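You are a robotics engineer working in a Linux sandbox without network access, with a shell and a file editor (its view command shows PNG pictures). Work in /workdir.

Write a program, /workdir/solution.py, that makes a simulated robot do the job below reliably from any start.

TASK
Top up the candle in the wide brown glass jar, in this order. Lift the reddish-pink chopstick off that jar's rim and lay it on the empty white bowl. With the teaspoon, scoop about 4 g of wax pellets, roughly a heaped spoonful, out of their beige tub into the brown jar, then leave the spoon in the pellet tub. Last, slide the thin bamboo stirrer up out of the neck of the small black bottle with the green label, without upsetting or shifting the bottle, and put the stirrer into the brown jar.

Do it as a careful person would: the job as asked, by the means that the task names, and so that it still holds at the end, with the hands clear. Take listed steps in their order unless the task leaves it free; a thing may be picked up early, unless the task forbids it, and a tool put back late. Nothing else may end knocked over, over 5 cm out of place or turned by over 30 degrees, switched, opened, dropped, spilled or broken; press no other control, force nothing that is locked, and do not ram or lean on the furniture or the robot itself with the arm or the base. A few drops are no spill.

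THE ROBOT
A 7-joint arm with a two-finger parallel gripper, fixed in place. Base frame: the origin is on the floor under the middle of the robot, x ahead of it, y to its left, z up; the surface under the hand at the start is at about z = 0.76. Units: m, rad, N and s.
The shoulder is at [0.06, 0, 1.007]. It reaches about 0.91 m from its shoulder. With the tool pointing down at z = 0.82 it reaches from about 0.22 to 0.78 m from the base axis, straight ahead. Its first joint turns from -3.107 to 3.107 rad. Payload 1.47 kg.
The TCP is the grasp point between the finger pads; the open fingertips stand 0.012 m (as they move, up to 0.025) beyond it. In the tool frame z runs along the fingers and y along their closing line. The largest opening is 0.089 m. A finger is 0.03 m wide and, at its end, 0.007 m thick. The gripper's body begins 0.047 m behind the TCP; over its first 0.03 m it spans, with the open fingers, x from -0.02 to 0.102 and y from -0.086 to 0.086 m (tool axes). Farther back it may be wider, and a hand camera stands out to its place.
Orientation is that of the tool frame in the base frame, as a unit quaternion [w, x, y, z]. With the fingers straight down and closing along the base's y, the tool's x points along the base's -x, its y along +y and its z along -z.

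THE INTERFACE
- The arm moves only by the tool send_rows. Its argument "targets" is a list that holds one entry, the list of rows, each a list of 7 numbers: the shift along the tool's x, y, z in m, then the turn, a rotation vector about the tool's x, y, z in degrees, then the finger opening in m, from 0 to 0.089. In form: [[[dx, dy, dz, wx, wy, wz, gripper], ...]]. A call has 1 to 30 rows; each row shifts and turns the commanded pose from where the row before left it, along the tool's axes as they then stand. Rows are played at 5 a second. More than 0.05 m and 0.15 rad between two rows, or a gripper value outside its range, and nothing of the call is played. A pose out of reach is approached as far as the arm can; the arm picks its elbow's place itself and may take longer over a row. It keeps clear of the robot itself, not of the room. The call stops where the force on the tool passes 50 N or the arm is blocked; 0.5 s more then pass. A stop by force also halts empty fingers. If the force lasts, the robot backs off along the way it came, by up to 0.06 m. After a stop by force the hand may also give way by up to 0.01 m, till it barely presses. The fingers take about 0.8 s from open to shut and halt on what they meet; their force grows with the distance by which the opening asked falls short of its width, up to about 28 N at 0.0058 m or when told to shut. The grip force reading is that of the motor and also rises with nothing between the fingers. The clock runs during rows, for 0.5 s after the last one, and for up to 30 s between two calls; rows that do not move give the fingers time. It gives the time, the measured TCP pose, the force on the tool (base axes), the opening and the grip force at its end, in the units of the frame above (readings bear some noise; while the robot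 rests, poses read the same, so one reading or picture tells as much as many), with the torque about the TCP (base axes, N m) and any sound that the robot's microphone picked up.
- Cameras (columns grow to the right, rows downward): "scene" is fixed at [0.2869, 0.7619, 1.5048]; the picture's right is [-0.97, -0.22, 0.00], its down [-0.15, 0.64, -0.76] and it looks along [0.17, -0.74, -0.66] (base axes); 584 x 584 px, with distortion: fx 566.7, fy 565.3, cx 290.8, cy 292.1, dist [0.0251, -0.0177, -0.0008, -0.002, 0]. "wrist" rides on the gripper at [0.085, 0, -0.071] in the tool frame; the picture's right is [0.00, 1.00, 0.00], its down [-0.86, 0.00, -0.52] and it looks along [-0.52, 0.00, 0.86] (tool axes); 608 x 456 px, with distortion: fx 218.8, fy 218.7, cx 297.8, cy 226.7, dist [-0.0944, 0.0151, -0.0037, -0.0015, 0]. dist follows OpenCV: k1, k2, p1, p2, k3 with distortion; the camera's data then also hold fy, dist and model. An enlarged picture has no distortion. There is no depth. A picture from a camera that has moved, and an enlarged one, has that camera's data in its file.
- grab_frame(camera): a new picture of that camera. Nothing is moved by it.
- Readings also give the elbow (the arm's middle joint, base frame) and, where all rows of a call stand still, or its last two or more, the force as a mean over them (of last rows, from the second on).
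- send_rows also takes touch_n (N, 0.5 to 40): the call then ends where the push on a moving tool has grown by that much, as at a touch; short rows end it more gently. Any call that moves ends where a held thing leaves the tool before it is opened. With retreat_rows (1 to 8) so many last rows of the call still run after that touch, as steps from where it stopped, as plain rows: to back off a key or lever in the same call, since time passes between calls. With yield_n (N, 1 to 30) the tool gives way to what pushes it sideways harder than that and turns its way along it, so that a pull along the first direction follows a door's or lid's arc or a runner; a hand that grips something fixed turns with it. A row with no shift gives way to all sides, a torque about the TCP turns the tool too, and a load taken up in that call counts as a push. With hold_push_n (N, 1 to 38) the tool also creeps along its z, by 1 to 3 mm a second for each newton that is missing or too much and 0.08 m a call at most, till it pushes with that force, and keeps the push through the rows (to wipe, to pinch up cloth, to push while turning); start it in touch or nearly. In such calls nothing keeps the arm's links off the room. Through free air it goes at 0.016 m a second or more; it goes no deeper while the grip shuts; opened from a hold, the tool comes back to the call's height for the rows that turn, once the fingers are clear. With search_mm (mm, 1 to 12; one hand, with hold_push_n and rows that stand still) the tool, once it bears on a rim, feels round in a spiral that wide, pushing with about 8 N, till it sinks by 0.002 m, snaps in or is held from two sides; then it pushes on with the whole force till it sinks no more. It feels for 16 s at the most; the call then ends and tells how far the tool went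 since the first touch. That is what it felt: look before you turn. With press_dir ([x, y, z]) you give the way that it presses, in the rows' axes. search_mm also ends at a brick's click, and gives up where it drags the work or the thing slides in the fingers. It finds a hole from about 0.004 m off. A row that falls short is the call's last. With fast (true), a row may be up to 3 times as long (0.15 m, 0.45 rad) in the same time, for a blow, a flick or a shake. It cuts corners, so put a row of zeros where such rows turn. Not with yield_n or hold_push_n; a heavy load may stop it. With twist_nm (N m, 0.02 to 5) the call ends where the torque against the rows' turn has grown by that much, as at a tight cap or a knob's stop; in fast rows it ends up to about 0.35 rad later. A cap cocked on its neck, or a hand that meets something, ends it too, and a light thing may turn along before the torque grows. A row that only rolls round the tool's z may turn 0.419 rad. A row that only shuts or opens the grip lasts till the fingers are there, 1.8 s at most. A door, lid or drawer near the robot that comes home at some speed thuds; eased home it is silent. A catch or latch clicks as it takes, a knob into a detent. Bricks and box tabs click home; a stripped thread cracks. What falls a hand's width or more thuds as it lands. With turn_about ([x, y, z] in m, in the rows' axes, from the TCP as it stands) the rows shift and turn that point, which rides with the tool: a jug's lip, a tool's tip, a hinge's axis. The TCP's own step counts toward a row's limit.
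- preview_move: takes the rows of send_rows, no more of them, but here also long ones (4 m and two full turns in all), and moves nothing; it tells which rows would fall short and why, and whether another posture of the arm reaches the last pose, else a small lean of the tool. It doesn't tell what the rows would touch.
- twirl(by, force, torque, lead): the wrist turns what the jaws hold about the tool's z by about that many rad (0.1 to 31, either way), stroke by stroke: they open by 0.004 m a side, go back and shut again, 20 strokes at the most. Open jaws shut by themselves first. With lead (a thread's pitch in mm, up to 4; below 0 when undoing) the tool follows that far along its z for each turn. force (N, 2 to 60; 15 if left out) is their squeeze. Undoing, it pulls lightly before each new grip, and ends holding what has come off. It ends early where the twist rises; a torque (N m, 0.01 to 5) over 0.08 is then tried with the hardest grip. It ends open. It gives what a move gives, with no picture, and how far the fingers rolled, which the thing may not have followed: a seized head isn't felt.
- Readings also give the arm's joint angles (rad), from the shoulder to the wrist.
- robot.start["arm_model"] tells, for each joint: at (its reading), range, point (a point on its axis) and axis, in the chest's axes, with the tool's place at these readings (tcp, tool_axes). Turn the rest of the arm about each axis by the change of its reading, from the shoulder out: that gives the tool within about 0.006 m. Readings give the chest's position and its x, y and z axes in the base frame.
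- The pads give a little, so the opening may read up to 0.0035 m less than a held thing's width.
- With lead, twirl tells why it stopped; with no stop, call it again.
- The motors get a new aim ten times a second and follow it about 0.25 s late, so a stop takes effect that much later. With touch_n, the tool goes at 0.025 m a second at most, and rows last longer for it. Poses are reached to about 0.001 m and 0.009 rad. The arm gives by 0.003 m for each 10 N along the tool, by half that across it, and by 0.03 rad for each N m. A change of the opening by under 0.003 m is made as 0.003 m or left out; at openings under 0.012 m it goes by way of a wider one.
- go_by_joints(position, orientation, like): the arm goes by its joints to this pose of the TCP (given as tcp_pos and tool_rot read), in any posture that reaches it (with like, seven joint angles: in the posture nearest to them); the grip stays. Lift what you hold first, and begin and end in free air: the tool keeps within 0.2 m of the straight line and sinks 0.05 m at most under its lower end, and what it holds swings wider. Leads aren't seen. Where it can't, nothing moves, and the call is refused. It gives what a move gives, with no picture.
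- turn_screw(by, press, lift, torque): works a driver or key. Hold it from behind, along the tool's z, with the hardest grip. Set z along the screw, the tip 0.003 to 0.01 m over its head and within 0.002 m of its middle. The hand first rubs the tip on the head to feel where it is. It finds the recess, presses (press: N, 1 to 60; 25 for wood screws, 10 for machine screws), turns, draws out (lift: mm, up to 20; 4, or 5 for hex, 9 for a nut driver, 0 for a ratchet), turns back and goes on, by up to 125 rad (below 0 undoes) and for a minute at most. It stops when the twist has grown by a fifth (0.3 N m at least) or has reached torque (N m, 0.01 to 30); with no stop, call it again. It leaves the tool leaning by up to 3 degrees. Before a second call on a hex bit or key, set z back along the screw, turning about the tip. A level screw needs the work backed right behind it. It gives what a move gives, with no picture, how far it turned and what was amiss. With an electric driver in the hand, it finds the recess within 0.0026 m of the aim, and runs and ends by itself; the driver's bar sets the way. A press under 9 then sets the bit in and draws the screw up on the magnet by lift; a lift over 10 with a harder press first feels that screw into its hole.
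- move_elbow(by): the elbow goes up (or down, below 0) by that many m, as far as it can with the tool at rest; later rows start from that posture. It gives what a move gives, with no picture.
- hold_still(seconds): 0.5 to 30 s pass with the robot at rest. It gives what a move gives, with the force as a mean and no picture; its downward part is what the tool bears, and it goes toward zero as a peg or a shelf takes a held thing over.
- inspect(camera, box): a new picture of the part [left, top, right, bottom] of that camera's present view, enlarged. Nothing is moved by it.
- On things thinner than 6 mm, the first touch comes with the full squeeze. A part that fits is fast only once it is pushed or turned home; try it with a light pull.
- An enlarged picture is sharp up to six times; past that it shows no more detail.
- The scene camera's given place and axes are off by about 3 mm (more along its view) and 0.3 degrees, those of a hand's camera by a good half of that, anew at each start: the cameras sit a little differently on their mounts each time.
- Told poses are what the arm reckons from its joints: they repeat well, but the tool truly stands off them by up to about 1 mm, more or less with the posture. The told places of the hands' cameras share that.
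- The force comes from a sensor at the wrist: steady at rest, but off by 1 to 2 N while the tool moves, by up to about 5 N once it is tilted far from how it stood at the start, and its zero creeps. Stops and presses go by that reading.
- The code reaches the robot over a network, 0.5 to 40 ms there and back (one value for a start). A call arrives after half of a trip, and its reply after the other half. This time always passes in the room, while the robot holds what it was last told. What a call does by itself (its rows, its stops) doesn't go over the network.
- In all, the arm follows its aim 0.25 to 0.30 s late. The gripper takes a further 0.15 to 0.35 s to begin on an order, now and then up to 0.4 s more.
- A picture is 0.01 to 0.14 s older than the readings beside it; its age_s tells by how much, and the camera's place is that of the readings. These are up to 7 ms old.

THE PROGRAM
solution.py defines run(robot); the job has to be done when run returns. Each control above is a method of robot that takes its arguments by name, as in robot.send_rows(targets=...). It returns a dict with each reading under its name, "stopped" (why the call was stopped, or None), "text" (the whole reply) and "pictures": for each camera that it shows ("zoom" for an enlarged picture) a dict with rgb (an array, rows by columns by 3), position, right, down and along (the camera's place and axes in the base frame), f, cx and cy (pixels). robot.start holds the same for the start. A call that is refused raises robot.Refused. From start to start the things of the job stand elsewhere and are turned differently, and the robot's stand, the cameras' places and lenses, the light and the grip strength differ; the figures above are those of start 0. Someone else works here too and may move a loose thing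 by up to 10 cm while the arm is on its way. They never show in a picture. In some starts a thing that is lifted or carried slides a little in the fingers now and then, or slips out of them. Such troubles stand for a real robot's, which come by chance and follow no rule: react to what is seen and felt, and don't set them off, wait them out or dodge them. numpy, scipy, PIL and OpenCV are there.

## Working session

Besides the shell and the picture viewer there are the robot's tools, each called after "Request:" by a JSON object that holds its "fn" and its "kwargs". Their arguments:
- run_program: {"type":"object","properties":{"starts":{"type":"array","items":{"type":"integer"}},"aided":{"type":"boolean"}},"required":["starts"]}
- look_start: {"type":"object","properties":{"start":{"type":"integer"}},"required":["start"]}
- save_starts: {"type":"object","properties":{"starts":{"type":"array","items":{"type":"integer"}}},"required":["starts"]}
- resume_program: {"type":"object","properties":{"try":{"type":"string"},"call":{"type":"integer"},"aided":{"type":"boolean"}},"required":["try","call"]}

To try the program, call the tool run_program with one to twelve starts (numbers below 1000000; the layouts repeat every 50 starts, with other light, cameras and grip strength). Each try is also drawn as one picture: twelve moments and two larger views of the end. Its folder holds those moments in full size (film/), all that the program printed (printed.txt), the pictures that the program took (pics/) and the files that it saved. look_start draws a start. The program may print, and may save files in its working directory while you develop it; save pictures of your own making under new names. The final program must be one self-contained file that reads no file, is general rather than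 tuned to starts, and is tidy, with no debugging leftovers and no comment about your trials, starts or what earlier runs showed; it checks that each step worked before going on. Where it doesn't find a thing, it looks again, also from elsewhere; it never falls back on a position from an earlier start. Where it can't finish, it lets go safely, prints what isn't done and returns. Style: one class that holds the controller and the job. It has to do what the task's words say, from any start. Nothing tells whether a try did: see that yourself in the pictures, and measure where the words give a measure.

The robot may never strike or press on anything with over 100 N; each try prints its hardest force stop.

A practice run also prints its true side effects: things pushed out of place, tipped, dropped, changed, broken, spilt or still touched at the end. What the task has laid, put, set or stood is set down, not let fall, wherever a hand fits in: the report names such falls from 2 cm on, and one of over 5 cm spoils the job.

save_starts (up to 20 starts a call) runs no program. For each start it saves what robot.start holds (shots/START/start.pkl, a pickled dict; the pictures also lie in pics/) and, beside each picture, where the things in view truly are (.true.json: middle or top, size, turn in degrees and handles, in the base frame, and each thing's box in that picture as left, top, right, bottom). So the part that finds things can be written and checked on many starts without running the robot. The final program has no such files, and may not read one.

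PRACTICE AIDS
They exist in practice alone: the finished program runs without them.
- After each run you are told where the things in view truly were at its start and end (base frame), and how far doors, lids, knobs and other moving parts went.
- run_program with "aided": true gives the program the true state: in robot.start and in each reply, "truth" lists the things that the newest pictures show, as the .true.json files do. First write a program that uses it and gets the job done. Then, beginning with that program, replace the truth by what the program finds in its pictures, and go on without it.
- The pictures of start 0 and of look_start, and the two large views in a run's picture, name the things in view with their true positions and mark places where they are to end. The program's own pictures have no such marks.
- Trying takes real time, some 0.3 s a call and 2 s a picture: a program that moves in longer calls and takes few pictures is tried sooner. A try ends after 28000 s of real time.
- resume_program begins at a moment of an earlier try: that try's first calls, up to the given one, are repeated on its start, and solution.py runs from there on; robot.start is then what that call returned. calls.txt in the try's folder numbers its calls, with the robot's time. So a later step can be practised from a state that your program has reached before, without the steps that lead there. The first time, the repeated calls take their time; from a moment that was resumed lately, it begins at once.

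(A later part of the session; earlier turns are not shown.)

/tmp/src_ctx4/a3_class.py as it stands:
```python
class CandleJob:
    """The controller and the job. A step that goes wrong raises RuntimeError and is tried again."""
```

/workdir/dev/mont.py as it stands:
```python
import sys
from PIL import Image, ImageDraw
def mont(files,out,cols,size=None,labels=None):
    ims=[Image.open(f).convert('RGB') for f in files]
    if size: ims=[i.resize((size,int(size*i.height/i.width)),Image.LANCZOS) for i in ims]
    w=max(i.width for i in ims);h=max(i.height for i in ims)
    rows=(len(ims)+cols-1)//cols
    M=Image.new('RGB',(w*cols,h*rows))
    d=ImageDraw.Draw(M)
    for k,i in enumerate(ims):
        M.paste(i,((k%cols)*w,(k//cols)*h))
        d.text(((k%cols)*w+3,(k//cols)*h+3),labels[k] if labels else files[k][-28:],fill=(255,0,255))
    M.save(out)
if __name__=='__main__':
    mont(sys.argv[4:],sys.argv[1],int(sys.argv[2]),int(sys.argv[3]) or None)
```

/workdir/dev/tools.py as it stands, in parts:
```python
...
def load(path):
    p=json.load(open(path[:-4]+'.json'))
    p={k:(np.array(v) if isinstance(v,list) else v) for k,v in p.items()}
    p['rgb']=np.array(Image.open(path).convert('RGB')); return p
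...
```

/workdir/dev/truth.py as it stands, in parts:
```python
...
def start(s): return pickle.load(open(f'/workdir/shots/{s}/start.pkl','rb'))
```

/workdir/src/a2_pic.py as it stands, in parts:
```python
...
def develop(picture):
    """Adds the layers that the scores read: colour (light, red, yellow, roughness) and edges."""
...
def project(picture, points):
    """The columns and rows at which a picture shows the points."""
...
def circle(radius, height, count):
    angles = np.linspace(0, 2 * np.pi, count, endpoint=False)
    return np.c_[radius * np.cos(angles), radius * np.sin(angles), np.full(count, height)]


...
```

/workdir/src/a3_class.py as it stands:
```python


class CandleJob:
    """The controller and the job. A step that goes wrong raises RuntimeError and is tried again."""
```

```bash
cd /workdir; cat src/d_job.py
```

```text
    # ---------------------------------------------------------------- sticks

    def stick_grasps(self, name, holds, spare=()):
        """Yields those of the holds that the hand can come in to."""
        stick = self.sticks[name]
        for hold in holds:
            grasp = stick @ hold
            ready = grasp @ shift(0, 0, -0.06)
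            room = self.clearance([ready, grasp], self.hand_points(AJAR), (name, "table", *spare))
            lowest = apply(grasp, self.hand_points(AJAR))[:, 2].min()
            if room > 0.006 and lowest > TABLE - 0.0005 and self.reachable([self.raised(ready), ready, grasp]):
                yield hold

    def pick_stick(self, name, hold, way_out):
        """Takes a stick and draws it away by two shifts, the first one slowly."""
        self.set_grip(AJAR)
        grasp = self.sticks[name] @ hold
        if not self.travel(grasp @ shift(0, 0, -0.06), [grasp] + [shift(way) @ grasp for way in way_out]):
            raise RuntimeError(f"no posture reaches the {name}")
        on_table = apply(grasp, self.hand_points(AJAR))[:, 2].min() < TABLE + 0.003
        for distance, step in ((0.025, 0.005), (0.008 * on_table, 0.003)):
            self.confirm_stick(name)
            self.creep([self.sticks[name] @ hold @ shift(0, 0, -distance)], step)
        if on_table:
            self.feel_table(self.sticks[name] @ hold)
        self.take(name, hold)
        grasp = self.pose
        self.move([shift(way_out[0]) @ grasp], 0.004)
        self.move([shift(way_out[1]) @ grasp], 0.015)

    def chopstick_places(self, hold):
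        """Yields ways of laying the chopstick across the bowl, as the tool's poses."""
        bowl = self.vessels["bowl"]
        middle = np.clip(hold[0, 3] - 0.085, 0.088, 0.127)
        rest = shift(*bowl, RIM["bowl"] + STICKS["chopstick"][1])
        options = []
        for azimuth, spin in product(range(0, 360, 15), range(-75, 76, 15)):
            stick = rest @ turn("z", azimuth) @ shift(-middle, 0, 0) @ turn("x", spin)
            pose = stick @ hold
            tilt = gap(pose, hand(heading(pose[:3, 0])))[1]
            if tilt < 50:
                crowding = (np.linalg.norm(pose[:2, 3] - self.shoulder[:2])
                            - np.linalg.norm(pose[:2, 3] - self.vessels["jar"]))
                options.append((tilt + 0.1 * gap(pose, self.pose)[1] + 400 * crowding, len(options), stick))
        for _, _, stick in sorted(options):
            pose, over = stick @ hold, shift(UP * 0.07)
            if (self.clearance([stick], self.shape_of("chopstick"), ("bowl", "chopstick")) > 0.03
                    and self.clearance([over @ pose, pose], self.hand_points(0.018), ("chopstick",)) > 0.004
                    and self.reachable([over @ pose, pose])):
                yield pose

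    def pick_chopstick(self):
        stick = self.sticks["chopstick"]
        spots = (0.178, 0.19, 0.037) if stick[2, 3] > TABLE + 0.02 else (0.178, 0.037, 0.16, 0.055)
        options = sorted(product(spots, (0, 15, -15, 30, -30, 42, -42), (0, 15, 30), (0, 1)),
                         key=lambda o: abs(o[1]) + 1.2 * o[2] + 25 * spots.index(o[0]) + 100 * o[3])
        holds = []
        for spot, spin, lean, away in options:
            depth = np.clip(TABLE + FINGER_TIP - apply(stick, (spot, 0, 0))[2], 0.015, 0.022)
            holds.append(shift(spot, 0, 0) @ turn("x", spin)
                         @ hand(180 * ((spot > 0.1) != away), lean) @ shift(0, 0, -depth))
        for hold in self.stick_grasps("chopstick", holds):
            if next(self.chopstick_places(hold), None) is not None:
                grasp = stick @ hold
                lift = max(0.03, TABLE + 0.15 - stick[2, 3])
                if self.reachable([grasp, shift(UP * lift) @ grasp]):
                    return self.pick_stick("chopstick", hold, [UP * 0.012, UP * lift])
        raise RuntimeError("the chopstick can't be reached")

    def carry(self, options):
        """Takes what is held to the first of these lists of poses that the arm can go through."""
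        for poses in options:
            level = shift(UP * max(0.0, self.pose[2, 3] - poses[0][2, 3])) @ poses[0]
            if self.follow(self.joints(), [level, *poses]) is not None and self.can_move([level, *poses]):
                self.move([level, poses[0]], 0.02, 5.0)
                return poses
            if self.travel(poses[0], poses[1:]):
                return poses
        raise RuntimeError(f"there is no way to take the {self.held} there")

    def lay_chopstick(self):
        for _ in range(5):
            poses = self.carry([shift(UP * 0.07) @ pose, pose] for pose in self.chopstick_places(self.hold))
            if self.has_moved("bowl"):
                continue
            self.creep([shift(UP * 0.015) @ poses[-1]])
            if self.has_moved("bowl"):
                self.move(poses[:1])
                continue
            self.touch_down(shift(UP * -0.001) @ poses[-1], 0.0015, 1.0)
            self.sticks["chopstick"] = self.pose @ inverse(self.hold)
            return self.release()
        raise RuntimeError("the chopstick couldn't be lined up with the bowl")

    def chopstick_on_bowl(self):
        ends = apply(self.sticks["chopstick"], self.shape_of("chopstick")[[0, -1]])
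        bowl = apply(inverse(self.sticks["chopstick"]), (*self.vessels["bowl"], RIM["bowl"]))
        return abs(bowl[1]) < 0.04 and 0.055 < bowl[0] < 0.16 and np.abs(ends[:, 2] - RIM["bowl"]).max() < 0.015

    def move_chopstick(self):
        if not self.held:
            for name in ("tub", "bowl", "jar"):
                self.find(name)
            self.seen.setdefault("chopstick", self.vessels["jar"])
            self.find("chopstick")
            if self.chopstick_on_bowl():
                return
            self.pick_chopstick()
        self.lay_chopstick()
        self.seen["chopstick"] = self.vessels["bowl"]
        self.find("bowl")
        self.find("chopstick")
        if not self.chopstick_on_bowl():
            raise RuntimeError("the chopstick doesn't lie on the bowl")

    # ---------------------------------------------------------------- the spoon

    def reach_spoon(self, spot, leans):
        """Brings the fingertips just over the spoon at a spot along it; returns the hold there."""
        for lean in leans:
            heel = 0.016 * np.sin(np.radians(abs(lean)))
            hold = shift(spot, 0, heel - SPOON_BRIM) @ hand(0, lean) @ shift(0, 0, -FINGER_TIP)
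            grasp = self.spoon @ hold
            ready = shift(UP * 0.07) @ grasp
            if (self.clearance([ready, grasp], self.hand_points(AJAR), ("table",)) > 0.004
                    and self.travel(ready, [grasp])):
                self.confirm_spoon()
                self.creep([shift(UP * 0.014) @ self.spoon @ hold])
                self.confirm_spoon()
                return hold
        raise RuntimeError("the spoon can't be reached")

    def level_spoon(self):
        """Presses the tail flat: a spoon that was moved may rest on one side of its bowl."""
        self.disturbed = False
        self.set_grip(0.0)
        hold = self.reach_spoon(SPOON_TAIL, (0, 5, 10))
        self.move([shift(UP * -0.004) @ self.spoon @ hold], 0.0015, touch=3.0)
        self.move([shift(UP * 0.03) @ self.pose], 0.004)

    def pick_spoon(self):
        self.find("spoon")
        if self.disturbed:
            self.level_spoon()
        self.set_grip(AJAR)
        hold = self.reach_spoon(SPOON_GRIP, (5, 0, 10, 15, -5))
        self.feel_table(self.spoon @ hold)
        self.take("spoon", shift(UP * 0.0005) @ hold)
        grasp = self.pose
        self.move([shift(UP * 0.01) @ grasp], 0.004)
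        self.move([shift(UP * 0.12) @ grasp], 0.02)
        value, change = self.spoon_in_hand()
        if value < 0.36 or gap(np.eye(4), change)[0] > 0.014 or self.reading["opening"] < 0.005:
            self.touch_down(grasp, 0.004, 3.0)
            self.release()
            raise RuntimeError("the spoon doesn't sit right in the fingers")

    def in_tub(self, azimuth, stations):
        """The spoon's poses at stations (forward of the tub's middle, over its rim, pitch)."""
        tub = shift(*self.vessels["tub"], RIM["tub"]) @ turn("z", azimuth)
        return [tub @ shift(ahead, 0, height) @ turn("y", pitch) for ahead, height, pitch in stations]

    def over_jar(self, azimuth, swing, side, rear):
        """The spoon's poses for tipping it out over the jar's middle, clear above the wick."""
        middle = shift(*self.vessels["jar"], TABLE + WICK[-1][1] + 0.019)
        stations = ((0, 0), (0.2, 22), (0.5, 48), (0.8, 72), (1, 92))
        return [middle @ turn("z", azimuth + share * swing) @ turn("y", 50 * share - rear) @ turn("x", side * roll)
                @ shift(-0.005, side * 0.005, 0) for share, roll in stations]

    def holding(self, poses):
        return [pose @ self.hold for pose in poses]

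    def spoon_routes(self):
        """Yields (azimuth in the tub, way of tipping) that suit the arm, the easiest first."""
        outward = self.outward(self.vessels["jar"])
        tips = [(outward - side * off, -side * swing, side, rear)
                for off, swing, side, rear in product((15, 35, 55, 80), (0, 30), (1, -1), (0, 5, 10))]
        options = sorted(product(tips, (0, 25, -25, 50, -50, 80, -80, 110, -110, 140, -140)),
                         key=lambda o: abs(o[1]) + abs(o[0][1]) + 40 * o[0][3]
                         + 1.5 * abs(abs(o[0][0] + o[0][1] - outward) - 55))
        shape, good = self.hand_points(0.008), {}
        for tip, change in options:
            azimuth = tip[0] + change
            pour, scoop = self.holding(self.over_jar(*tip)), self.holding(self.in_tub(azimuth, SCOOP))
            if tip not in good:
                good[tip] = self.clearance(pour, shape) > 0.012 and self.reachable(pour)
            if good[tip] and self.clearance(scoop, shape, ("tub",)) > 0.012 and self.reachable(scoop + pour):
                yield azimuth, tip

    def move_spoon(self, poses, step, angle):
        self.move(self.holding(subdivide([self.pose @ inverse(self.hold)] + poses, step, angle)))

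    def glide(self, goal):
        """Takes the spoon to a pose, starting and stopping softly."""
        start = self.pose @ inverse(self.hold)
        distance, angle = gap(start, goal)
        shares = np.linspace(0, 1, int(np.clip(max(distance / 0.008, angle / 2.5), 6, 30)) + 1)[1:]
        self.move(self.holding([blend(start, goal, s * s * (3 - 2 * s)) for s in shares]), 0.045, 8.4)

    def scoop(self):
        """Fills the spoon; returns the way of tipping it that the arm can reach from here."""
        for _ in range(6):
            for azimuth, tip in self.spoon_routes():
                route = self.from_beside(self.holding(self.in_tub(azimuth, SCOOP) + self.over_jar(*tip)))
                if self.travel(route[0], route[1:]):
                    break
            else:
                raise RuntimeError("there is no way from the tub to the jar")
            if self.has_slid() or self.has_moved("tub"):
                continue
            stations = self.in_tub(azimuth, SCOOP)
            self.move_spoon(stations[:2], 0.012, 5.0)
            self.move_spoon(stations[2:], 0.004, 2.5)
            return tip
        raise RuntimeError("the spoon couldn't be lined up with the tub")

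    def pour(self, tip):
        for _ in range(5):
            stations = self.over_jar(*tip)
            self.glide(stations[0])
            if not self.has_moved("jar"):
                self.poured = True
                self.move_spoon(stations[1:], 0.01, 3.0)
                self.robot.hold_still(seconds=1.0)
                self.move_spoon(stations[-2::-1], 0.02, 7.0)
                return
        raise RuntimeError("the spoon couldn't be lined up with the jar")

    def add_pellets(self):
        if not self.held:
            self.find("jar")
        if self.poured and self.pellets_in_jar():
            return
        if not self.held:
            self.find("tub")
            self.pick_spoon()
        self.pour(self.scoop())
        if not self.pellets_in_jar():
            raise RuntimeError("too few pellets show in the jar")

    def rest_spoon(self):
        now = heading((self.pose @ inverse(self.hold))[:3, 0])
        for _ in range(5):
            routes = (self.from_beside(self.holding(self.in_tub(now + change, REST)))
                      for change in sorted(range(-165, 181, 15), key=abs))
            poses = self.carry(route for route in routes if self.reachable(route)
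                               and self.clearance(route, self.hand_points(0.018), ("tub",)) > 0.01)
            if self.has_slid() or self.has_moved("tub"):
                continue
            self.move(poses[1:3], 0.012, 5.0)
            self.move(poses[3:], 0.003, 2.0, touch=2.0)
            return self.release()
        raise RuntimeError("the spoon couldn't be lined up with the tub")

    def leave_spoon(self):
        if not self.held:
            if self.leans_in("tub"):
                return
            self.pick_spoon()
        self.rest_spoon()
        if not self.leans_in("tub"):
            raise RuntimeError("the spoon doesn't lean in the tub")

    # ---------------------------------------------------------------- the stirrer

    def stirrer_places(self, hold):
        """Yields ways of standing the stirrer in the jar: beside wick and pellets, leaning toward the rim."""
        jar = shift(*self.vessels["jar"], TABLE)
        wish = turn("z", self.outward(self.vessels["jar"])) @ hand(0, 35)
        options = []
        for azimuth, bearing in product(range(0, 360, 20), (143, -143, 118, -118)):
            foot = turn("z", azimuth) @ shift(0.03 * turn("z", bearing)[:3, 0])
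            covered = np.sum(np.linalg.norm(self.pile - foot[:2, 3], axis=1) < 0.012)
            for spin in range(0, 360, 20):
                lean = turn("y", -60) @ turn("x", spin) @ hold
                options.append((gap(foot @ lean, wish)[1] + min(covered, 40), len(options), foot, lean))
        for _, _, foot, lean in sorted(options)[:320]:
            poses = self.from_beside([jar @ foot @ shift(ahead, 0, height) @ lean
                                      for ahead, height in ((0.024, 0.125), (0.024, 0.08), (0.0, 0.006))])
            if (self.clearance(poses, self.hand_points(0.018), ("stirrer",)) > 0.007
                    and self.reachable([self.raised(poses[0]), *poses])):
                yield poses

    def pick_stirrer(self):
        """Grips the stirrer a little more upright than it leans, which frees it from the neck."""
        leaning = self.sticks["stirrer"]
        direction = leaning[:3, 0]
        stick = along(leaning[:3, 3], unit(direction + 0.25 * (UP - direction)))
        wish = turn("z", self.outward(stick[:3, 3])) @ hand(0, 35)
        holds = [shift(0.132, 0, 0) @ turn("x", spin) @ hand(0, -lean) @ shift(0, 0, -0.012)
                 for spin, lean in product(range(0, 360, 10), (55, 45, 35, 25))]
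        holds = sorted(holds, key=lambda hold: gap(stick @ hold, wish)[1])[:60]
        shown = inverse(leaning) @ stick
        for hold in self.stick_grasps("stirrer", [shown @ hold for hold in holds]):
            grasp = leaning @ hold
            way_out = [stick[:3, 0] * 0.07, stick[:3, 0] * 0.07 + UP * 0.06]
            if (self.reachable([grasp] + [shift(way) @ grasp for way in way_out])
                    and next(self.stirrer_places(inverse(shown) @ hold), None)):
                self.pick_stick("stirrer", hold, way_out)
                self.hold = inverse(shown) @ hold
                return
        raise RuntimeError("the stirrer can't be reached")

    def pick_fallen_stirrer(self):
        stick = self.sticks["stirrer"]
        for frame in (stick, stick @ shift(STICKS["stirrer"][0], 0, 0) @ turn("z", 180)):
            self.sticks["stirrer"] = frame
            depth = np.clip(TABLE + FINGER_TIP + 0.0015 - apply(frame, (0.13, 0, 0))[2], 0.015, 0.024)
            holds = [shift(0.13, 0, 0) @ turn("x", spin) @ hand(0, -lean) @ shift(0, 0, -depth)
                     for spin, lean in product((0, 20, -20), (25, 15, 5))]
            for hold in self.stick_grasps("stirrer", holds):
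                if next(self.stirrer_places(hold), None):
                    return self.pick_stick("stirrer", hold, [UP * 0.012, UP * 0.15])
        raise RuntimeError("the stirrer can't be reached")

    def put_stirrer(self):
        for _ in range(5):
            poses = self.carry(self.stirrer_places(self.hold))
            if self.has_moved("jar"):
                continue
            self.move(poses[1:2], 0.012)
            self.creep(poses[2:3])
            self.touch_down(poses[3], 0.004, 2.0)
            self.sticks["stirrer"] = self.pose @ inverse(self.hold)
            return self.release()
        raise RuntimeError("the stirrer couldn't be lined up with the jar")

    def move_stirrer(self):
        if not self.held:
            if self.bottle is not None and self.leans_in("jar"):
                return
            self.find("jar")
            self.seen.setdefault("stirrer", self.vessels["jar"])
            self.find("stirrer")
            if self.sticks["stirrer"][2, 0] > 0.9:
                self.pick_stirrer()
            else:
                self.pick_fallen_stirrer()
        self.put_stirrer()
        self.seen["stirrer"] = self.vessels["jar"]
        if not self.leans_in("jar"):
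            raise RuntimeError("the stirrer doesn't lean in the jar")

    # ---------------------------------------------------------------- the job

    def back_off(self):
        """Gets clear after a trouble: upward with a thing in the hand, else back along the fingers."""
        if self.held:
            self.retreat(UP * 0.05, 0.005)
        else:
            self.set_grip(AJAR)
            self.retreat(-0.05 * self.pose[:3, 2], 0.01)

    def attempt(self, task, step):
        """Tries a step a few times; tells whether it worked."""
        for count in range(5):
            try:
                if count:
                    self.back_off()
                step()
                return True
            except (RuntimeError, self.robot.Refused) as trouble:
                print(f"Trying to {task}: {trouble}.")
        return False

    def clear_hand(self):
        if self.held:
            self.lay_down()
        self.rise()

    def run(self):
        steps = [("lay the chopstick on the bowl", self.move_chopstick),
                 ("spoon the pellets into the jar", self.add_pellets),
                 ("leave the spoon in the tub", self.leave_spoon),
                 ("put the stirrer into the jar", self.move_stirrer)]
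        while steps and self.attempt(*steps[0]):
            steps.pop(0)
        left = [task for task, _ in steps]
        if not self.attempt("clear the hand", self.clear_hand):
            left.append("clear the hand")
        print("Not done: " + "; ".join(left) + "." if left else "The job is done.")
```

```bash
cd /workdir; cat dev/t9.py; cat dev/t6.py; cat dev/pv.py; cat dev/ends.py; cd dev; OMP_NUM_THREADS=1 python3 ends.py 026
```

```text
from pv import *
D={}
for s in range(50):
    j=CandleJob(type('R',(),{'start':start(s)})()); t=layout(s)
    for n in('jar','tub','bowl','bottle','spoon','chopstick'): D.setdefault(n,[]).append(np.linalg.norm(np.array(t[n]['centre'][:2])-j.shoulder[:2]))
    D.setdefault('sh',[]).append(j.shoulder[2])
print({k:(round(min(v),3),round(max(v),3)) for k,v in D.items()})
for s in (np.argmin(D['sh']),np.argmax(D['sh'])):
    j=CandleJob(type('R',(),{'start':start(int(s))})()); j.travel=lambda pose: True; j.look=lambda: 1; bad=[]
    for d in (0.15,0.2,0.3,0.8,0.88,0.92,0.96):
        for slant,swing in ((0,0),(10,30),(20,-30),(30,60),(42,40),(12,-50)):
            try: j.view_of((*(j.shoulder[:2]+d*unit((1,.5))),TABLE),0.36,slant,swing)
            except RuntimeError: bad.append((d,slant,swing))
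    print(s,bad)
# fallen stirrer
ok=0;tot=0
for s in range(0,50,7):
    j=CandleJob(type('R',(),{'start':start(s)})()); t=layout(s)
    for n in('jar','tub','bowl'): j.vessels[n]=np.array(t[n]['centre'][:2])
    j.bottle=np.array(t['bottle']['centre'][:2]); r=[]
    for az in (0,45,90,135):
        d=turn('z',az)[:3,0]; j.sticks['stirrer']=along(np.r_[t['spoon']['centre'][:2],TABLE+.0025]-d*.075,d); j.pick_stick=lambda *a: None
        try: j.pick_fallen_stirrer(); r.append(1)
        except RuntimeError: r.append(0)
    print(s,r)
from pv import *
import random
bad=0;tot=0
for s in range(int(sys.argv[1]),50,2):
    j=CandleJob(type('R',(),{'start':start(s)})()); t=layout(s)
    for n in('jar','tub','bowl'): j.vessels[n]=np.array(t[n]['centre'][:2])
    msg=''
    for lean,pitch,slide in [(5,0,0),(-5,0,0),(15,0,0),(5,15,0),(5,25,-.004),(5,-10,0),(5,0,-.008),(5,0,.008),(-5,12,-.008)]:
        hold=shift(SPOON_GRIP-slide,0,0)@turn('y',-pitch)@shift(0,0,.0019-SPOON_BRIM)@hand(0,lean)@shift(0,0,-FINGER_TIP)
        j.hold=hold; j.held='spoon'; t0=time.time()
        r=next(j.spoon_routes(),None); tot+=1
        if r is None: bad+=1; msg+=f' {(lean,pitch,slide)}'
    if msg: print(s,msg,flush=True)
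print(bad,tot)
import sys,time; sys.path.insert(0,'/workdir/dev')
from data import *; from truth import layout,start,K
exec(''.join(open('/workdir/src/'+f).read() for f in ('a_head.py','a2_pic.py','a3_class.py','b_core.py','c_see.py','d_job.py')))
def shots(cam,S=range(50)):
    for s in S:
        st=start(s); p=dict(st['pictures'][cam]); p['file']=f'/workdir/shots/{s}/pics/000_{cam}.png'
        yield f'{cam}{s}',p,dict(truth=layout(s),tag=cam,tcp_pos=st['tcp_pos'],tool_rot=st['tool_rot'],opening=st['opening'],held=None)
def visible(p,c,m=25):
    u,v=project(p,np.array(c,float)[None]); H,W=p['rgb'].shape[:2]
    return m<u[0]<W-m and m<v[0]<(H-m if p['f']>300 else 300)
J=CandleJob(type('R',(),{'start':start(0)})())
import functools,re
@functools.cache
def camerr(s): return CandleJob(type('R',(),{'start':start(s)})()).camera_error
def prep(p,e,mask=True):
    p=develop(p); J.reading=e; J.held=None
    s=int(re.search(r'(?:start|shots/)(\d+)',p['file']).group(1))
    if 'scene' not in p['file'] and s<50: p['position']=p['position']+J.measured_pose()[:3,:3]@camerr(s)
    if mask and (p['f']<300): J.blank_hand(p)
    return p
def bench(lab):
    s=int(''.join(c for c in lab.split(':')[0].split('start')[-1] if c.isdigit())); sc=start(s%50)['pictures']['scene']
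    return np.array(sc['position'])+np.array(sc['along'])*(TABLE-sc['position'][2])/sc['along'][2]
import warnings; warnings.simplefilter('ignore')
def true_ends(t,name):
    T=t[name]; c=np.array(T['centre']); L=STICKS[name][0]
    if name=='chopstick': d=turn('z',T['yaw'])[:3,0]
    else:
        o=[turn('z',T['yaw'])[:3,:3]@np.array([s*np.cos(np.radians(T['tilt'])),0,np.sin(np.radians(abs(T['tilt'])))]) for s in(1,-1)]
        d=max(o,key=lambda d:d[:2]@(c[:2]-np.array(t['bottle']['centre'][:2])))
    return np.array([c-d*L/2,c+d*L/2])
# montage of the last wrist picture (jar crop) and the last scene frame of unaided runs
from pv import *
from mont import mont
import glob,json
F=[];L=[];G=[]
for d in sorted(glob.glob(f'/workdir/runs/{sys.argv[1]}_*')):
    f=sorted(glob.glob(d+'/pics/*_wrist.png'))[-1]; im=cv2.imread(f); p=json.load(open(f[:-4]+'.json')); p['rgb']=im[...,::-1].copy(); p=develop(p)
    c=p['position']+np.array([0,0,-0.3]); v,c=vessels_in(p,'jar',c,0.15)[0]
    u,w=project(p,np.r_[c,TABLE+.04][None]); u,w=int(u[0]),int(w[0]); o=f'/tmp/e{len(F)}.png'
    cv2.imwrite(o,np.clip(im[max(0,w-72):w+72,u-72:u+72]*1.4,0,255).astype(np.uint8)); F.append(o); L.append(d[-9:])
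    G.append(sorted(glob.glob(d+'/film/*.png'))[-1])
mont(F,'/workdir/dev/m1.png',4,380,L); mont(G,'/workdir/dev/m2.png',4,390,L)
```

View /workdir/dev/m1.png

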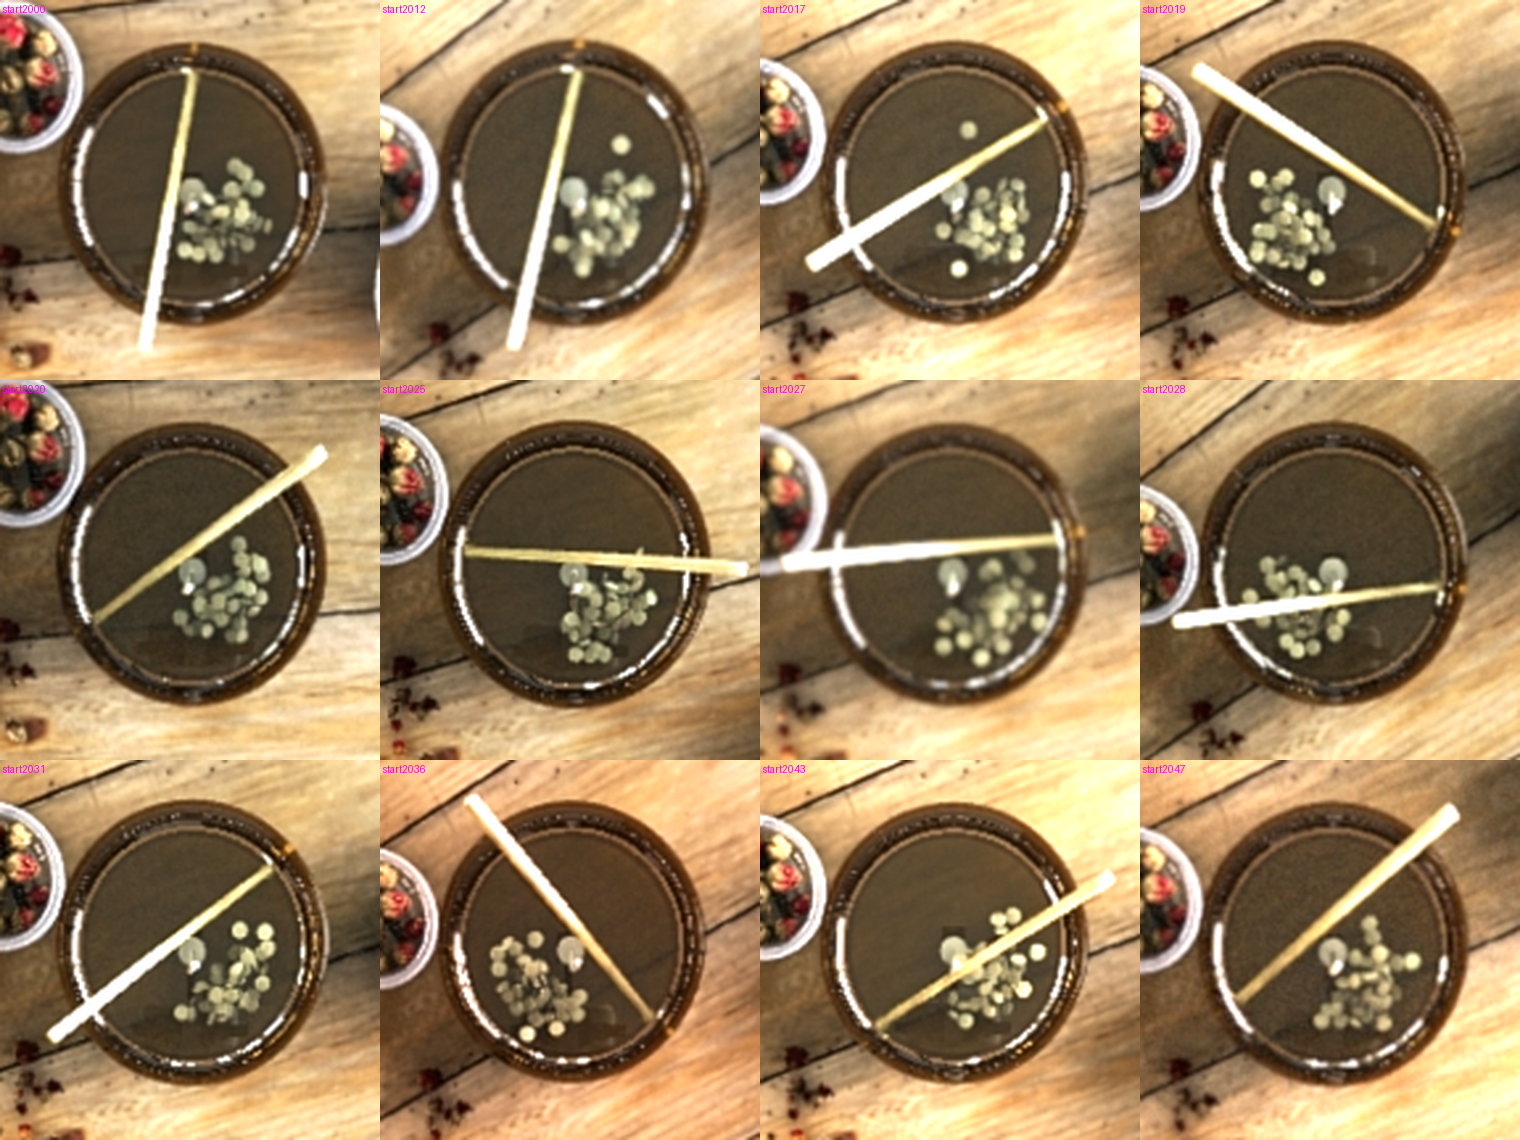

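View /workdir/dev/m2.png

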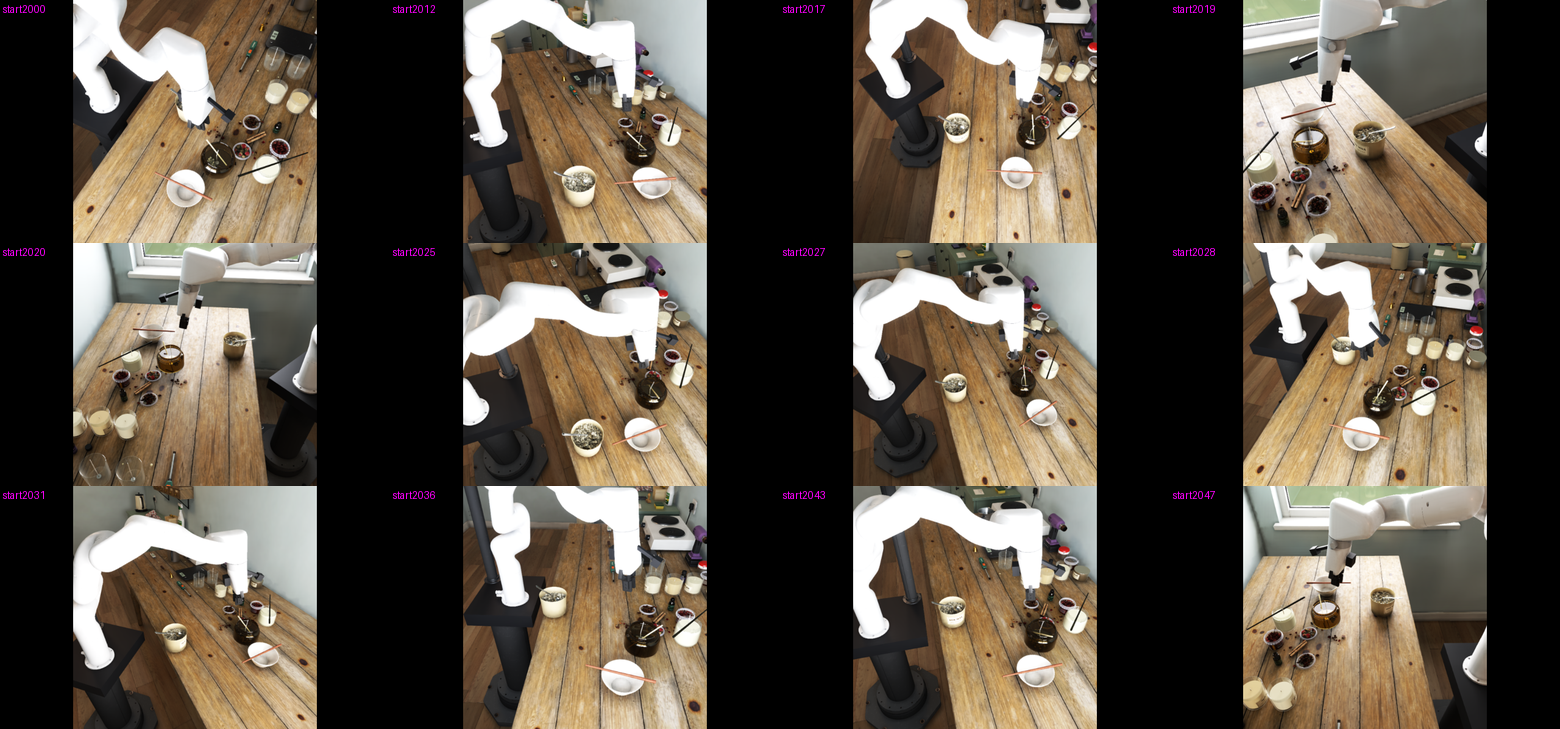

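```bash
cd /workdir; sed -n 40,50p runs/026_start2028/calls.txt | cut -c1-420; cat runs/026_start2028/printed.txt; python3 - <<'E'
import pickle
s=pickle.load(open('shots/28/start.pkl','rb'))
print(s.keys()); print(s['arm_model']); print(s['text'][:1500])
E
ls runs/026_start2028 runs/026_start2028/film
```

```text
40 55.6 s grab_frame
41 58.3 s go_by_joints
42 58.3 s grab_frame
43 60.5 s go_by_joints
44 60.5 s grab_frame
45 63.8 s go_by_joints
46 64.9 s send_rows
47 66.5 s send_rows
48 68.5 s go_by_joints
49 68.6 s grab_frame
50 70.8 s go_by_joints
Trying to spoon the pellets into the jar: the arm was blocked (forearm on the robot's body); the commanded pose is now the measured one.
The job is done.
dict_keys(['stopped', 'text', 'time_s', 'tcp_pos', 'tool_rot', 'contact_force', 'torque', 'opening', 'grasp_force', 'joint angles', 'elbow', 'chest position', 'chest axes', 'pictures', 'arm_model'])
{'at': [-1.11143, -0.21886, -0.00646, 1.70466, -0.00192, 1.65579, 2.02406], 'range': [[-3.05433, 3.05433], [-2.02458, 2.05949], [-3.05433, 3.05433], [-0.05236, 3.15905], [-3.05433, 3.05433], [-1.65806, 3.10669], [-3.05433, 3.05433]], 'point': [[0.06, 0.0, 0.0], [0.06, 0.0, 0.0], [0.0318, 0.057, 0.286], [0.0542, 0.0109, 0.2974], [0.2006, -0.29, 0.4037], [0.2006, -0.29, 0.4037], [0.2338, -0.3584, 0.3067]], 'axis': [[0.0, 0.0, 1.0], [0.8963, 0.4434, 0.0], [-0.0963, 0.1946, 0.9761], [0.8991, 0.4377, 0.0014], [0.436, -0.8959, 0.0849], [0.8992, 0.4376, -0.0004], [-0.0004, -0.0002, -1.0]], 'slides': [False, False, False, False, False, False, False], 'tcp': [0.2337, -0.3584, 0.1569], 'tool_axes': [[-1.0, 0.0004, 0.0004], [0.0004, 1.0, -0.0002], [-0.0004, -0.0002, -1.0]]}
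time_s: 0.0
tcp_pos: [0.2338, -0.3584, 1.1639]
tool_rot: [0.0, 0.0, 1.0, 0.0]
contact_force: [0.0, 0.0, 0.0]
torque: [0.0, 0.0, 0.0]
opening: 0.0888
grasp_force: 0.0
joint angles: [-1.112, -0.218, -0.007, 1.705, -0.002, 1.656, 2.025]
elbow: [0.0539, 0.0111, 1.3039]
chest position: [-0.0, 0.0, 1.0071]
chest axes: [[1.0, 0.0, 0.0], [0.0, 1.0, 0.0], [0.0, 0.0, 1.0]]
runs/026_start2028:
calls.txt
film
film.png
pics
printed.txt
solution.py

runs/026_start2028/film:
00_0s.png
01_18s.png
02_30s.png
03_49s.png
04_69s.png
05_88s.png
06_101s.png
07_123s.png
08_146s.png
09_173s.png
10_193s.png
11_216s.png
```

```bash
cd /workdir; cat dev/mont.py dev/truth.py | head -60; cat dev/watch.py; cat dev/build.sh
```

```text
import sys
from PIL import Image, ImageDraw
def mont(files,out,cols,size=None,labels=None):
    ims=[Image.open(f).convert('RGB') for f in files]
    if size: ims=[i.resize((size,int(size*i.height/i.width)),Image.LANCZOS) for i in ims]
    w=max(i.width for i in ims);h=max(i.height for i in ims)
    rows=(len(ims)+cols-1)//cols
    M=Image.new('RGB',(w*cols,h*rows))
    d=ImageDraw.Draw(M)
    for k,i in enumerate(ims):
        M.paste(i,((k%cols)*w,(k//cols)*h))
        d.text(((k%cols)*w+3,(k//cols)*h+3),labels[k] if labels else files[k][-28:],fill=(255,0,255))
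    M.save(out)
if __name__=='__main__':
    mont(sys.argv[4:],sys.argv[1],int(sys.argv[2]),int(sys.argv[3]) or None)
import json,pickle,numpy as np
K={'amber candle jar':'jar','bamboo stirrer':'stirrer','oil bottle':'bottle','rosewood chopstick':'chopstick','teaspoon':'spoon','wax pellet tub':'tub','weighing bowl':'bowl'}
def layout(s):
    th={}
    for c in ('scene','wrist'):
        for t in json.load(open(f'/workdir/shots/{s%50}/pics/000_{c}.true.json'))['things']:
            if t['name'] in K: th[K[t['name']]]=t
    return th
def start(s): return pickle.load(open(f'/workdir/shots/{s}/start.pkl','rb'))

_CJ=CandleJob
class Watch(_CJ):
    """unaided job; with aided runs prints errors against the truth"""
    def find(self,name):
        was=self.robot.tag; self.robot.tag='find '+name; n0=self.robot.n; _CJ.find(self,name); self.robot.tag=was
        t=self.robot.truth.get(name); msg=''
        if t:
            c=np.array(t['centre'])
            if name in RINGS: e=self.vessels[name]-c[:2]
            elif name=='spoon': e=apply(self.spoon,(-0.047,0,0))[:2]-c[:2]
            else: e=apply(self.sticks[name],(STICKS[name][0]/2,0,0))-c
            msg=f'err {np.round(e*1000,1)}'
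            if np.linalg.norm(e)<0.005 and self.robot.n-n0<=(10 if name in STICKS else 6): return
        if t or self.robot.n-n0>10: print(f'   [{self.robot.n}] find {name} {self.robot.n-n0} calls {msg}')
    def has_moved(self,name):
        self.robot.tag='moved '+name; old=self.vessels[name]; r=_CJ.has_moved(self,name); self.robot.tag=''
        if r: print(f'   [{self.robot.n}] has_moved {name} {np.round((self.vessels[name]-old)*1000)}')
        return r
    def spoon_in_hand(self):
        self.robot.tag='hold spoon'; r=_CJ.spoon_in_hand(self); self.robot.tag=''; return r
    def has_slid(self):
        old=self.hold; r=_CJ.has_slid(self)
        if r: print(f'   [{self.robot.n}] slid {np.round(gap(old,self.hold),4)}')
        return r
    def confirm_stick(self,name):
        self.robot.tag='confirm '+name; _CJ.confirm_stick(self,name); self.robot.tag=''
    def confirm_spoon(self):
        self.robot.tag='confirm spoon'; _CJ.confirm_spoon(self); self.robot.tag=''
    def leans_in(self,v):
        self.robot.tag='leans '+v; r=_CJ.leans_in(self,v); self.robot.tag=''; return r
    def pellets_in_jar(self):
        self.robot.tag='grams'; r=_CJ.pellets_in_jar(self); self.robot.tag=''; return r
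    def level_spoon(self):
        print(f'   [{self.robot.n}] levelling'); _CJ.level_spoon(self)
def _logged(f,label):
    def g(*a):
        r=f(*a); VALUES.append(f'{label}{r:.2f}'); return r
    return g
_pp=pale_places
def pale_places(*a):
    r=_pp(*a); VALUES.append(f'g{(len(r)-WICK_AREA)/AREA_PER_GRAM:.2f}'); return r
VALUES=[]; leans_on_rim=_logged(leans_on_rim,'lean')
_hs=held_spoon
def held_spoon(*a):
    r=_hs(*a); VALUES.append(f'h{r[0]:.2f}'); return r
def run(robot):
    spy=Spy(robot); job=Watch(spy); spy.job=job
    job.run(); print(*VALUES,'calls',spy.n,'cpu',round(time.process_time()))
#!/bin/bash
cd /workdir; cat src/a_head.py src/a2_pic.py src/a3_class.py src/b_core.py src/c_see.py src/d_job.py "$@" > solution.py; python3 -m py_compile solution.py
```

```bash
cd /workdir/dev; cat > x4.py <<'E'
from pv import *
from mont import mont
F=[];L=[]
for s in map(int,sys.argv[1].split(',')):
    st=start(s); p=dict(st['pictures']['scene']); im=np.ascontiguousarray(p['rgb'][...,::-1]); p=develop(p)
    for (x,y),col in zip(eval(sys.argv[2]),[(0,0,255),(0,255,0),(255,0,0),(0,255,255)]):
        P=np.array([(x,y,z) for z in np.arange(0.7,1.6,0.05)])
        u,v=project(p,P)
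        for a,b in zip(u,v):
            if np.isfinite(a) and abs(a)<2000 and abs(b)<2000: cv2.circle(im,(int(a),int(b)),2,col,-1)
    o=f'/tmp/p{len(F)}.png'; cv2.imwrite(o,im); F.append(o); L.append(f"{s} cam {np.round(st['pictures']['scene']['position'],2)}")
mont(F,'/workdir/dev/m1.png',3,500,L)
E
OMP_NUM_THREADS=1 python3 x4.py 36,43,25,27,17,28 "[(0.06,0),(-0.1,0),(-0.1,0.1),(-0.1,-0.1)]"
```

```text
(no output)
```

View /workdir/dev/m1.png

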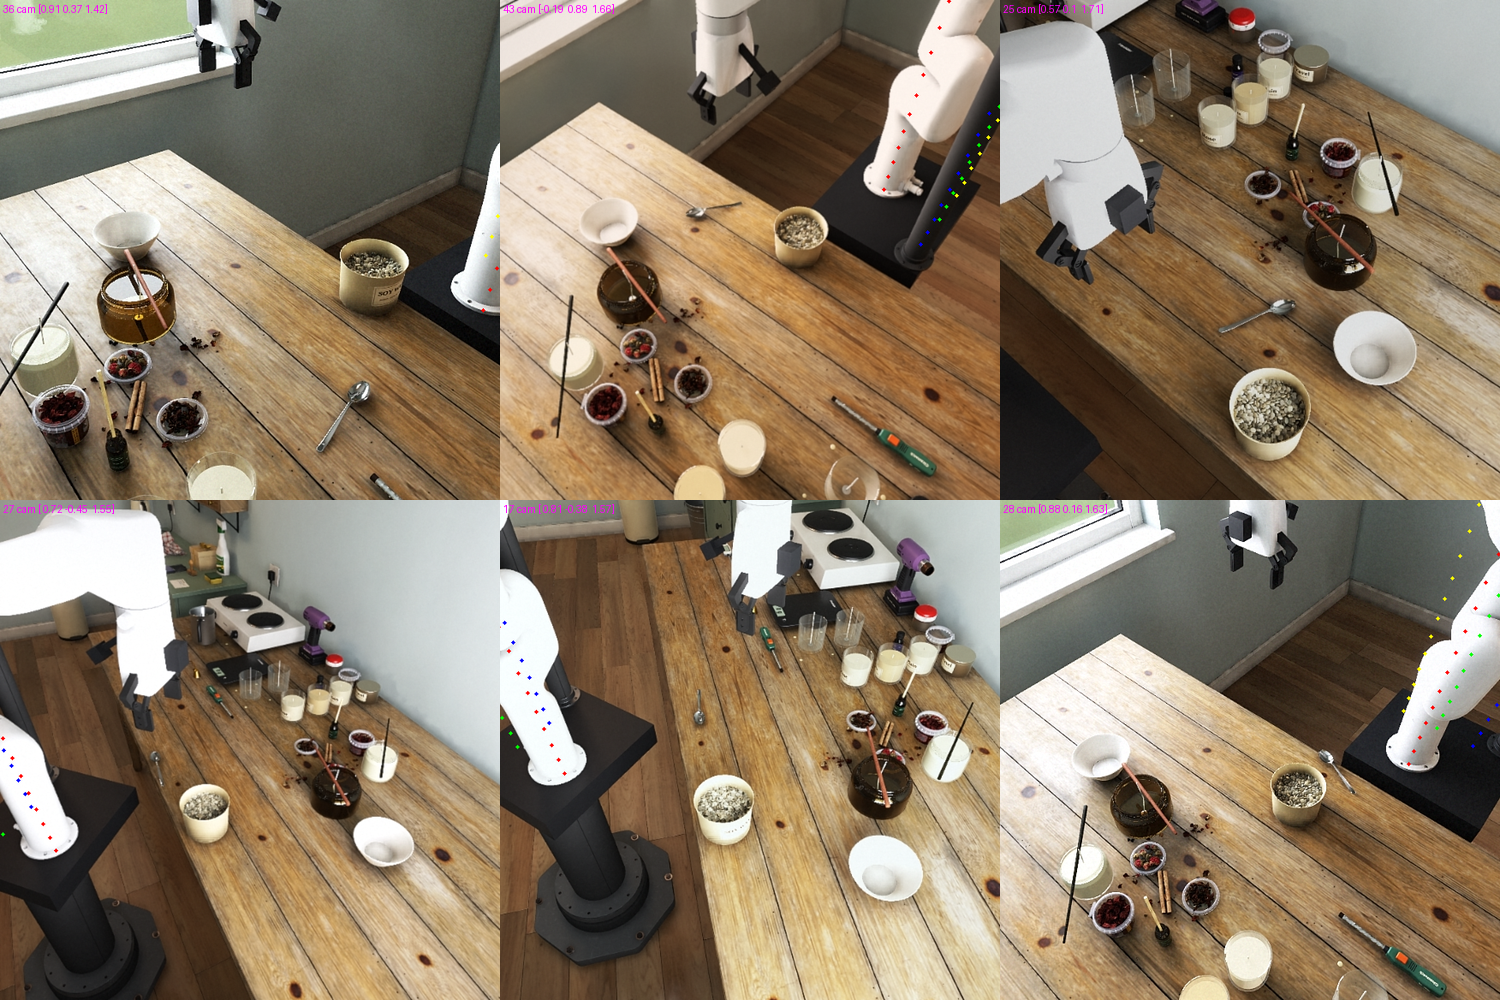

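```bash
cd /workdir/dev; cat > x5.py <<'E'
from pv import *
def ray(s,u,v):
    p=start(s)['pictures']['scene']; d=np.array(p['along'])+np.array(p['right'])*(u-p['cx'])/p['f']+np.array(p['down'])*(v-p['cy'])/p['f']
    return np.array(p['position']),d
for s,u,v in ((43,481,294),(28,582,287),(17,74,230)):
    o,d=ray(s,u,v); z=start(s)['chest position'][2]-0.267+0.01
    print(s,np.round(o+d*(z-o[2])/d[2],3))
print(sorted({round(start(s)['chest position'][2],3) for s in range(50)}), {tuple(np.round(start(s)['arm_model']['point'][0],3)) for s in range(50)})
E
OMP_NUM_THREADS=1 python3 x5.py; cat aided.py | head -60; ls ../runs | head -300 | cut -c1-3 | uniq -c | tr '\n' ' '; ls ../runs/020_start28
```

```text
43 [-0.096  0.171  0.75 ]
28 [-0.092  0.149  0.75 ]
17 [-0.097  0.159  0.75 ]
[1.007] {(np.float64(0.06), np.float64(0.0), np.float64(0.0))}

import json, time
NAMES={'amber candle jar':'jar','bamboo stirrer':'stirrer','oil bottle':'bottle','rosewood chopstick':'chopstick','teaspoon':'spoon','wax pellet tub':'tub','weighing bowl':'bowl'}
class Spy:
    """logs calls and truth"""
    def __init__(s,robot):
        s.r=robot; s.start=robot.start; s.Refused=robot.Refused; s.truth={}; s.log=open('log.jsonl','w'); s.n=0; s.refused=0; s.tag=''; s.job=None; s.seen={}; s.was={}; s.note('start',robot.start)
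    def note(s,what,rep):
        for t in rep.get('truth') or []:
            if t['name'] in NAMES:
                n=NAMES[t['name']]; old=s.truth.get(n); s.truth[n]=t
                held=s.job.held if s.job else None
                if n==held: s.was[n]=s.n+3
                if old and n!=held and np.linalg.norm(np.subtract(old['centre'],t['centre']))>(0.004 if n in('jar','bowl','tub','bottle') else 0.014) and abs(s.n-s.seen.get(n,-9))<1000 and s.was.get(n,-9)<s.seen.get(n,0):
                    print(f"   [{s.n}] MOVED {n} {old['centre']} {old['yaw']} -> {t['centre']} {t['yaw']} tilt {t['tilt']} tcp {rep.get('tcp_pos')}")
                s.seen[n]=s.n
        pics={k:{a:(b.tolist() if hasattr(b,'tolist') else b) for a,b in p.items() if a!='rgb'} for k,p in (rep.get('pictures') or {}).items()}
        s.log.write(json.dumps(dict(n=s.n,what=what,tag=s.tag,held=s.job.held if s.job else None,truth=s.truth,fresh=[k for k,v in s.seen.items() if v==s.n],pics=pics,**{k:rep.get(k) for k in ('time_s','tcp_pos','tool_rot','opening','stopped','joint angles','contact_force')}))+'\n'); s.log.flush()
        for k,p in (rep.get('pictures') or {}).items():
            if what!='start': cv2.imwrite(f'v{s.n:03d}_{k}.png',p['rgb'][...,::-1])
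    def __getattr__(s,a):
        def f(**kw):
            s.n+=1
            try: rep=getattr(s.r,a)(**kw)
            except s.r.Refused as e:
                s.refused+=1
                if s.refused<3: print(f'   [{s.n}] refused {a}: {str(e)[:200]}')
                raise
            if rep.get('stopped') and 'as was asked' not in rep['stopped']: print(f'   [{s.n}] stopped: {rep["stopped"][:90]}')
            if a=='preview_move' and 'would fall short' in rep: print(f'   [{s.n}] preview: {rep["text"][:200]}')
            s.note(a,rep); s.last=rep; return rep
        return f
      1 004       1 005       1 006       1 007       1 008       1 009       3 010       1 011       1 012       8 013       1 014       1 015       1 016       2 017       6 018       8 019       8 020       9 021       4 022       3 023       6 024      12 025      12 026       1 027 calls.txt
film
film.png
log.jsonl
pics
printed.txt
solution.py
v002_wrist.png
v004_wrist.png
v006_wrist.png
v008_wrist.png
v010_wrist.png
v012_wrist.png
v017_wrist.png
v019_wrist.png
v026_wrist.png
v028_wrist.png
v035_wrist.png
v037_wrist.png
v039_wrist.png
v041_wrist.png
v043_wrist.png
v047_wrist.png
v053_wrist.png
v055_wrist.png
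v060_wrist.png
v062_wrist.png
v066_wrist.png
v069_wrist.png
v074_wrist.png
v076_wrist.png
v084_wrist.png
v086_wrist.png
v093_wrist.png
v098_wrist.png
v099_wrist.png
v104_wrist.png
v111_wrist.png
v114_wrist.png
v117_wrist.png
v118_wrist.png
v125_wrist.png
v127_wrist.png
v129_wrist.png
v131_wrist.png
v133_wrist.png
v135_wrist.png
v137_wrist.png
v142_wrist.png
v144_wrist.png
v151_wrist.png
v160_wrist.png
v162_wrist.png
```

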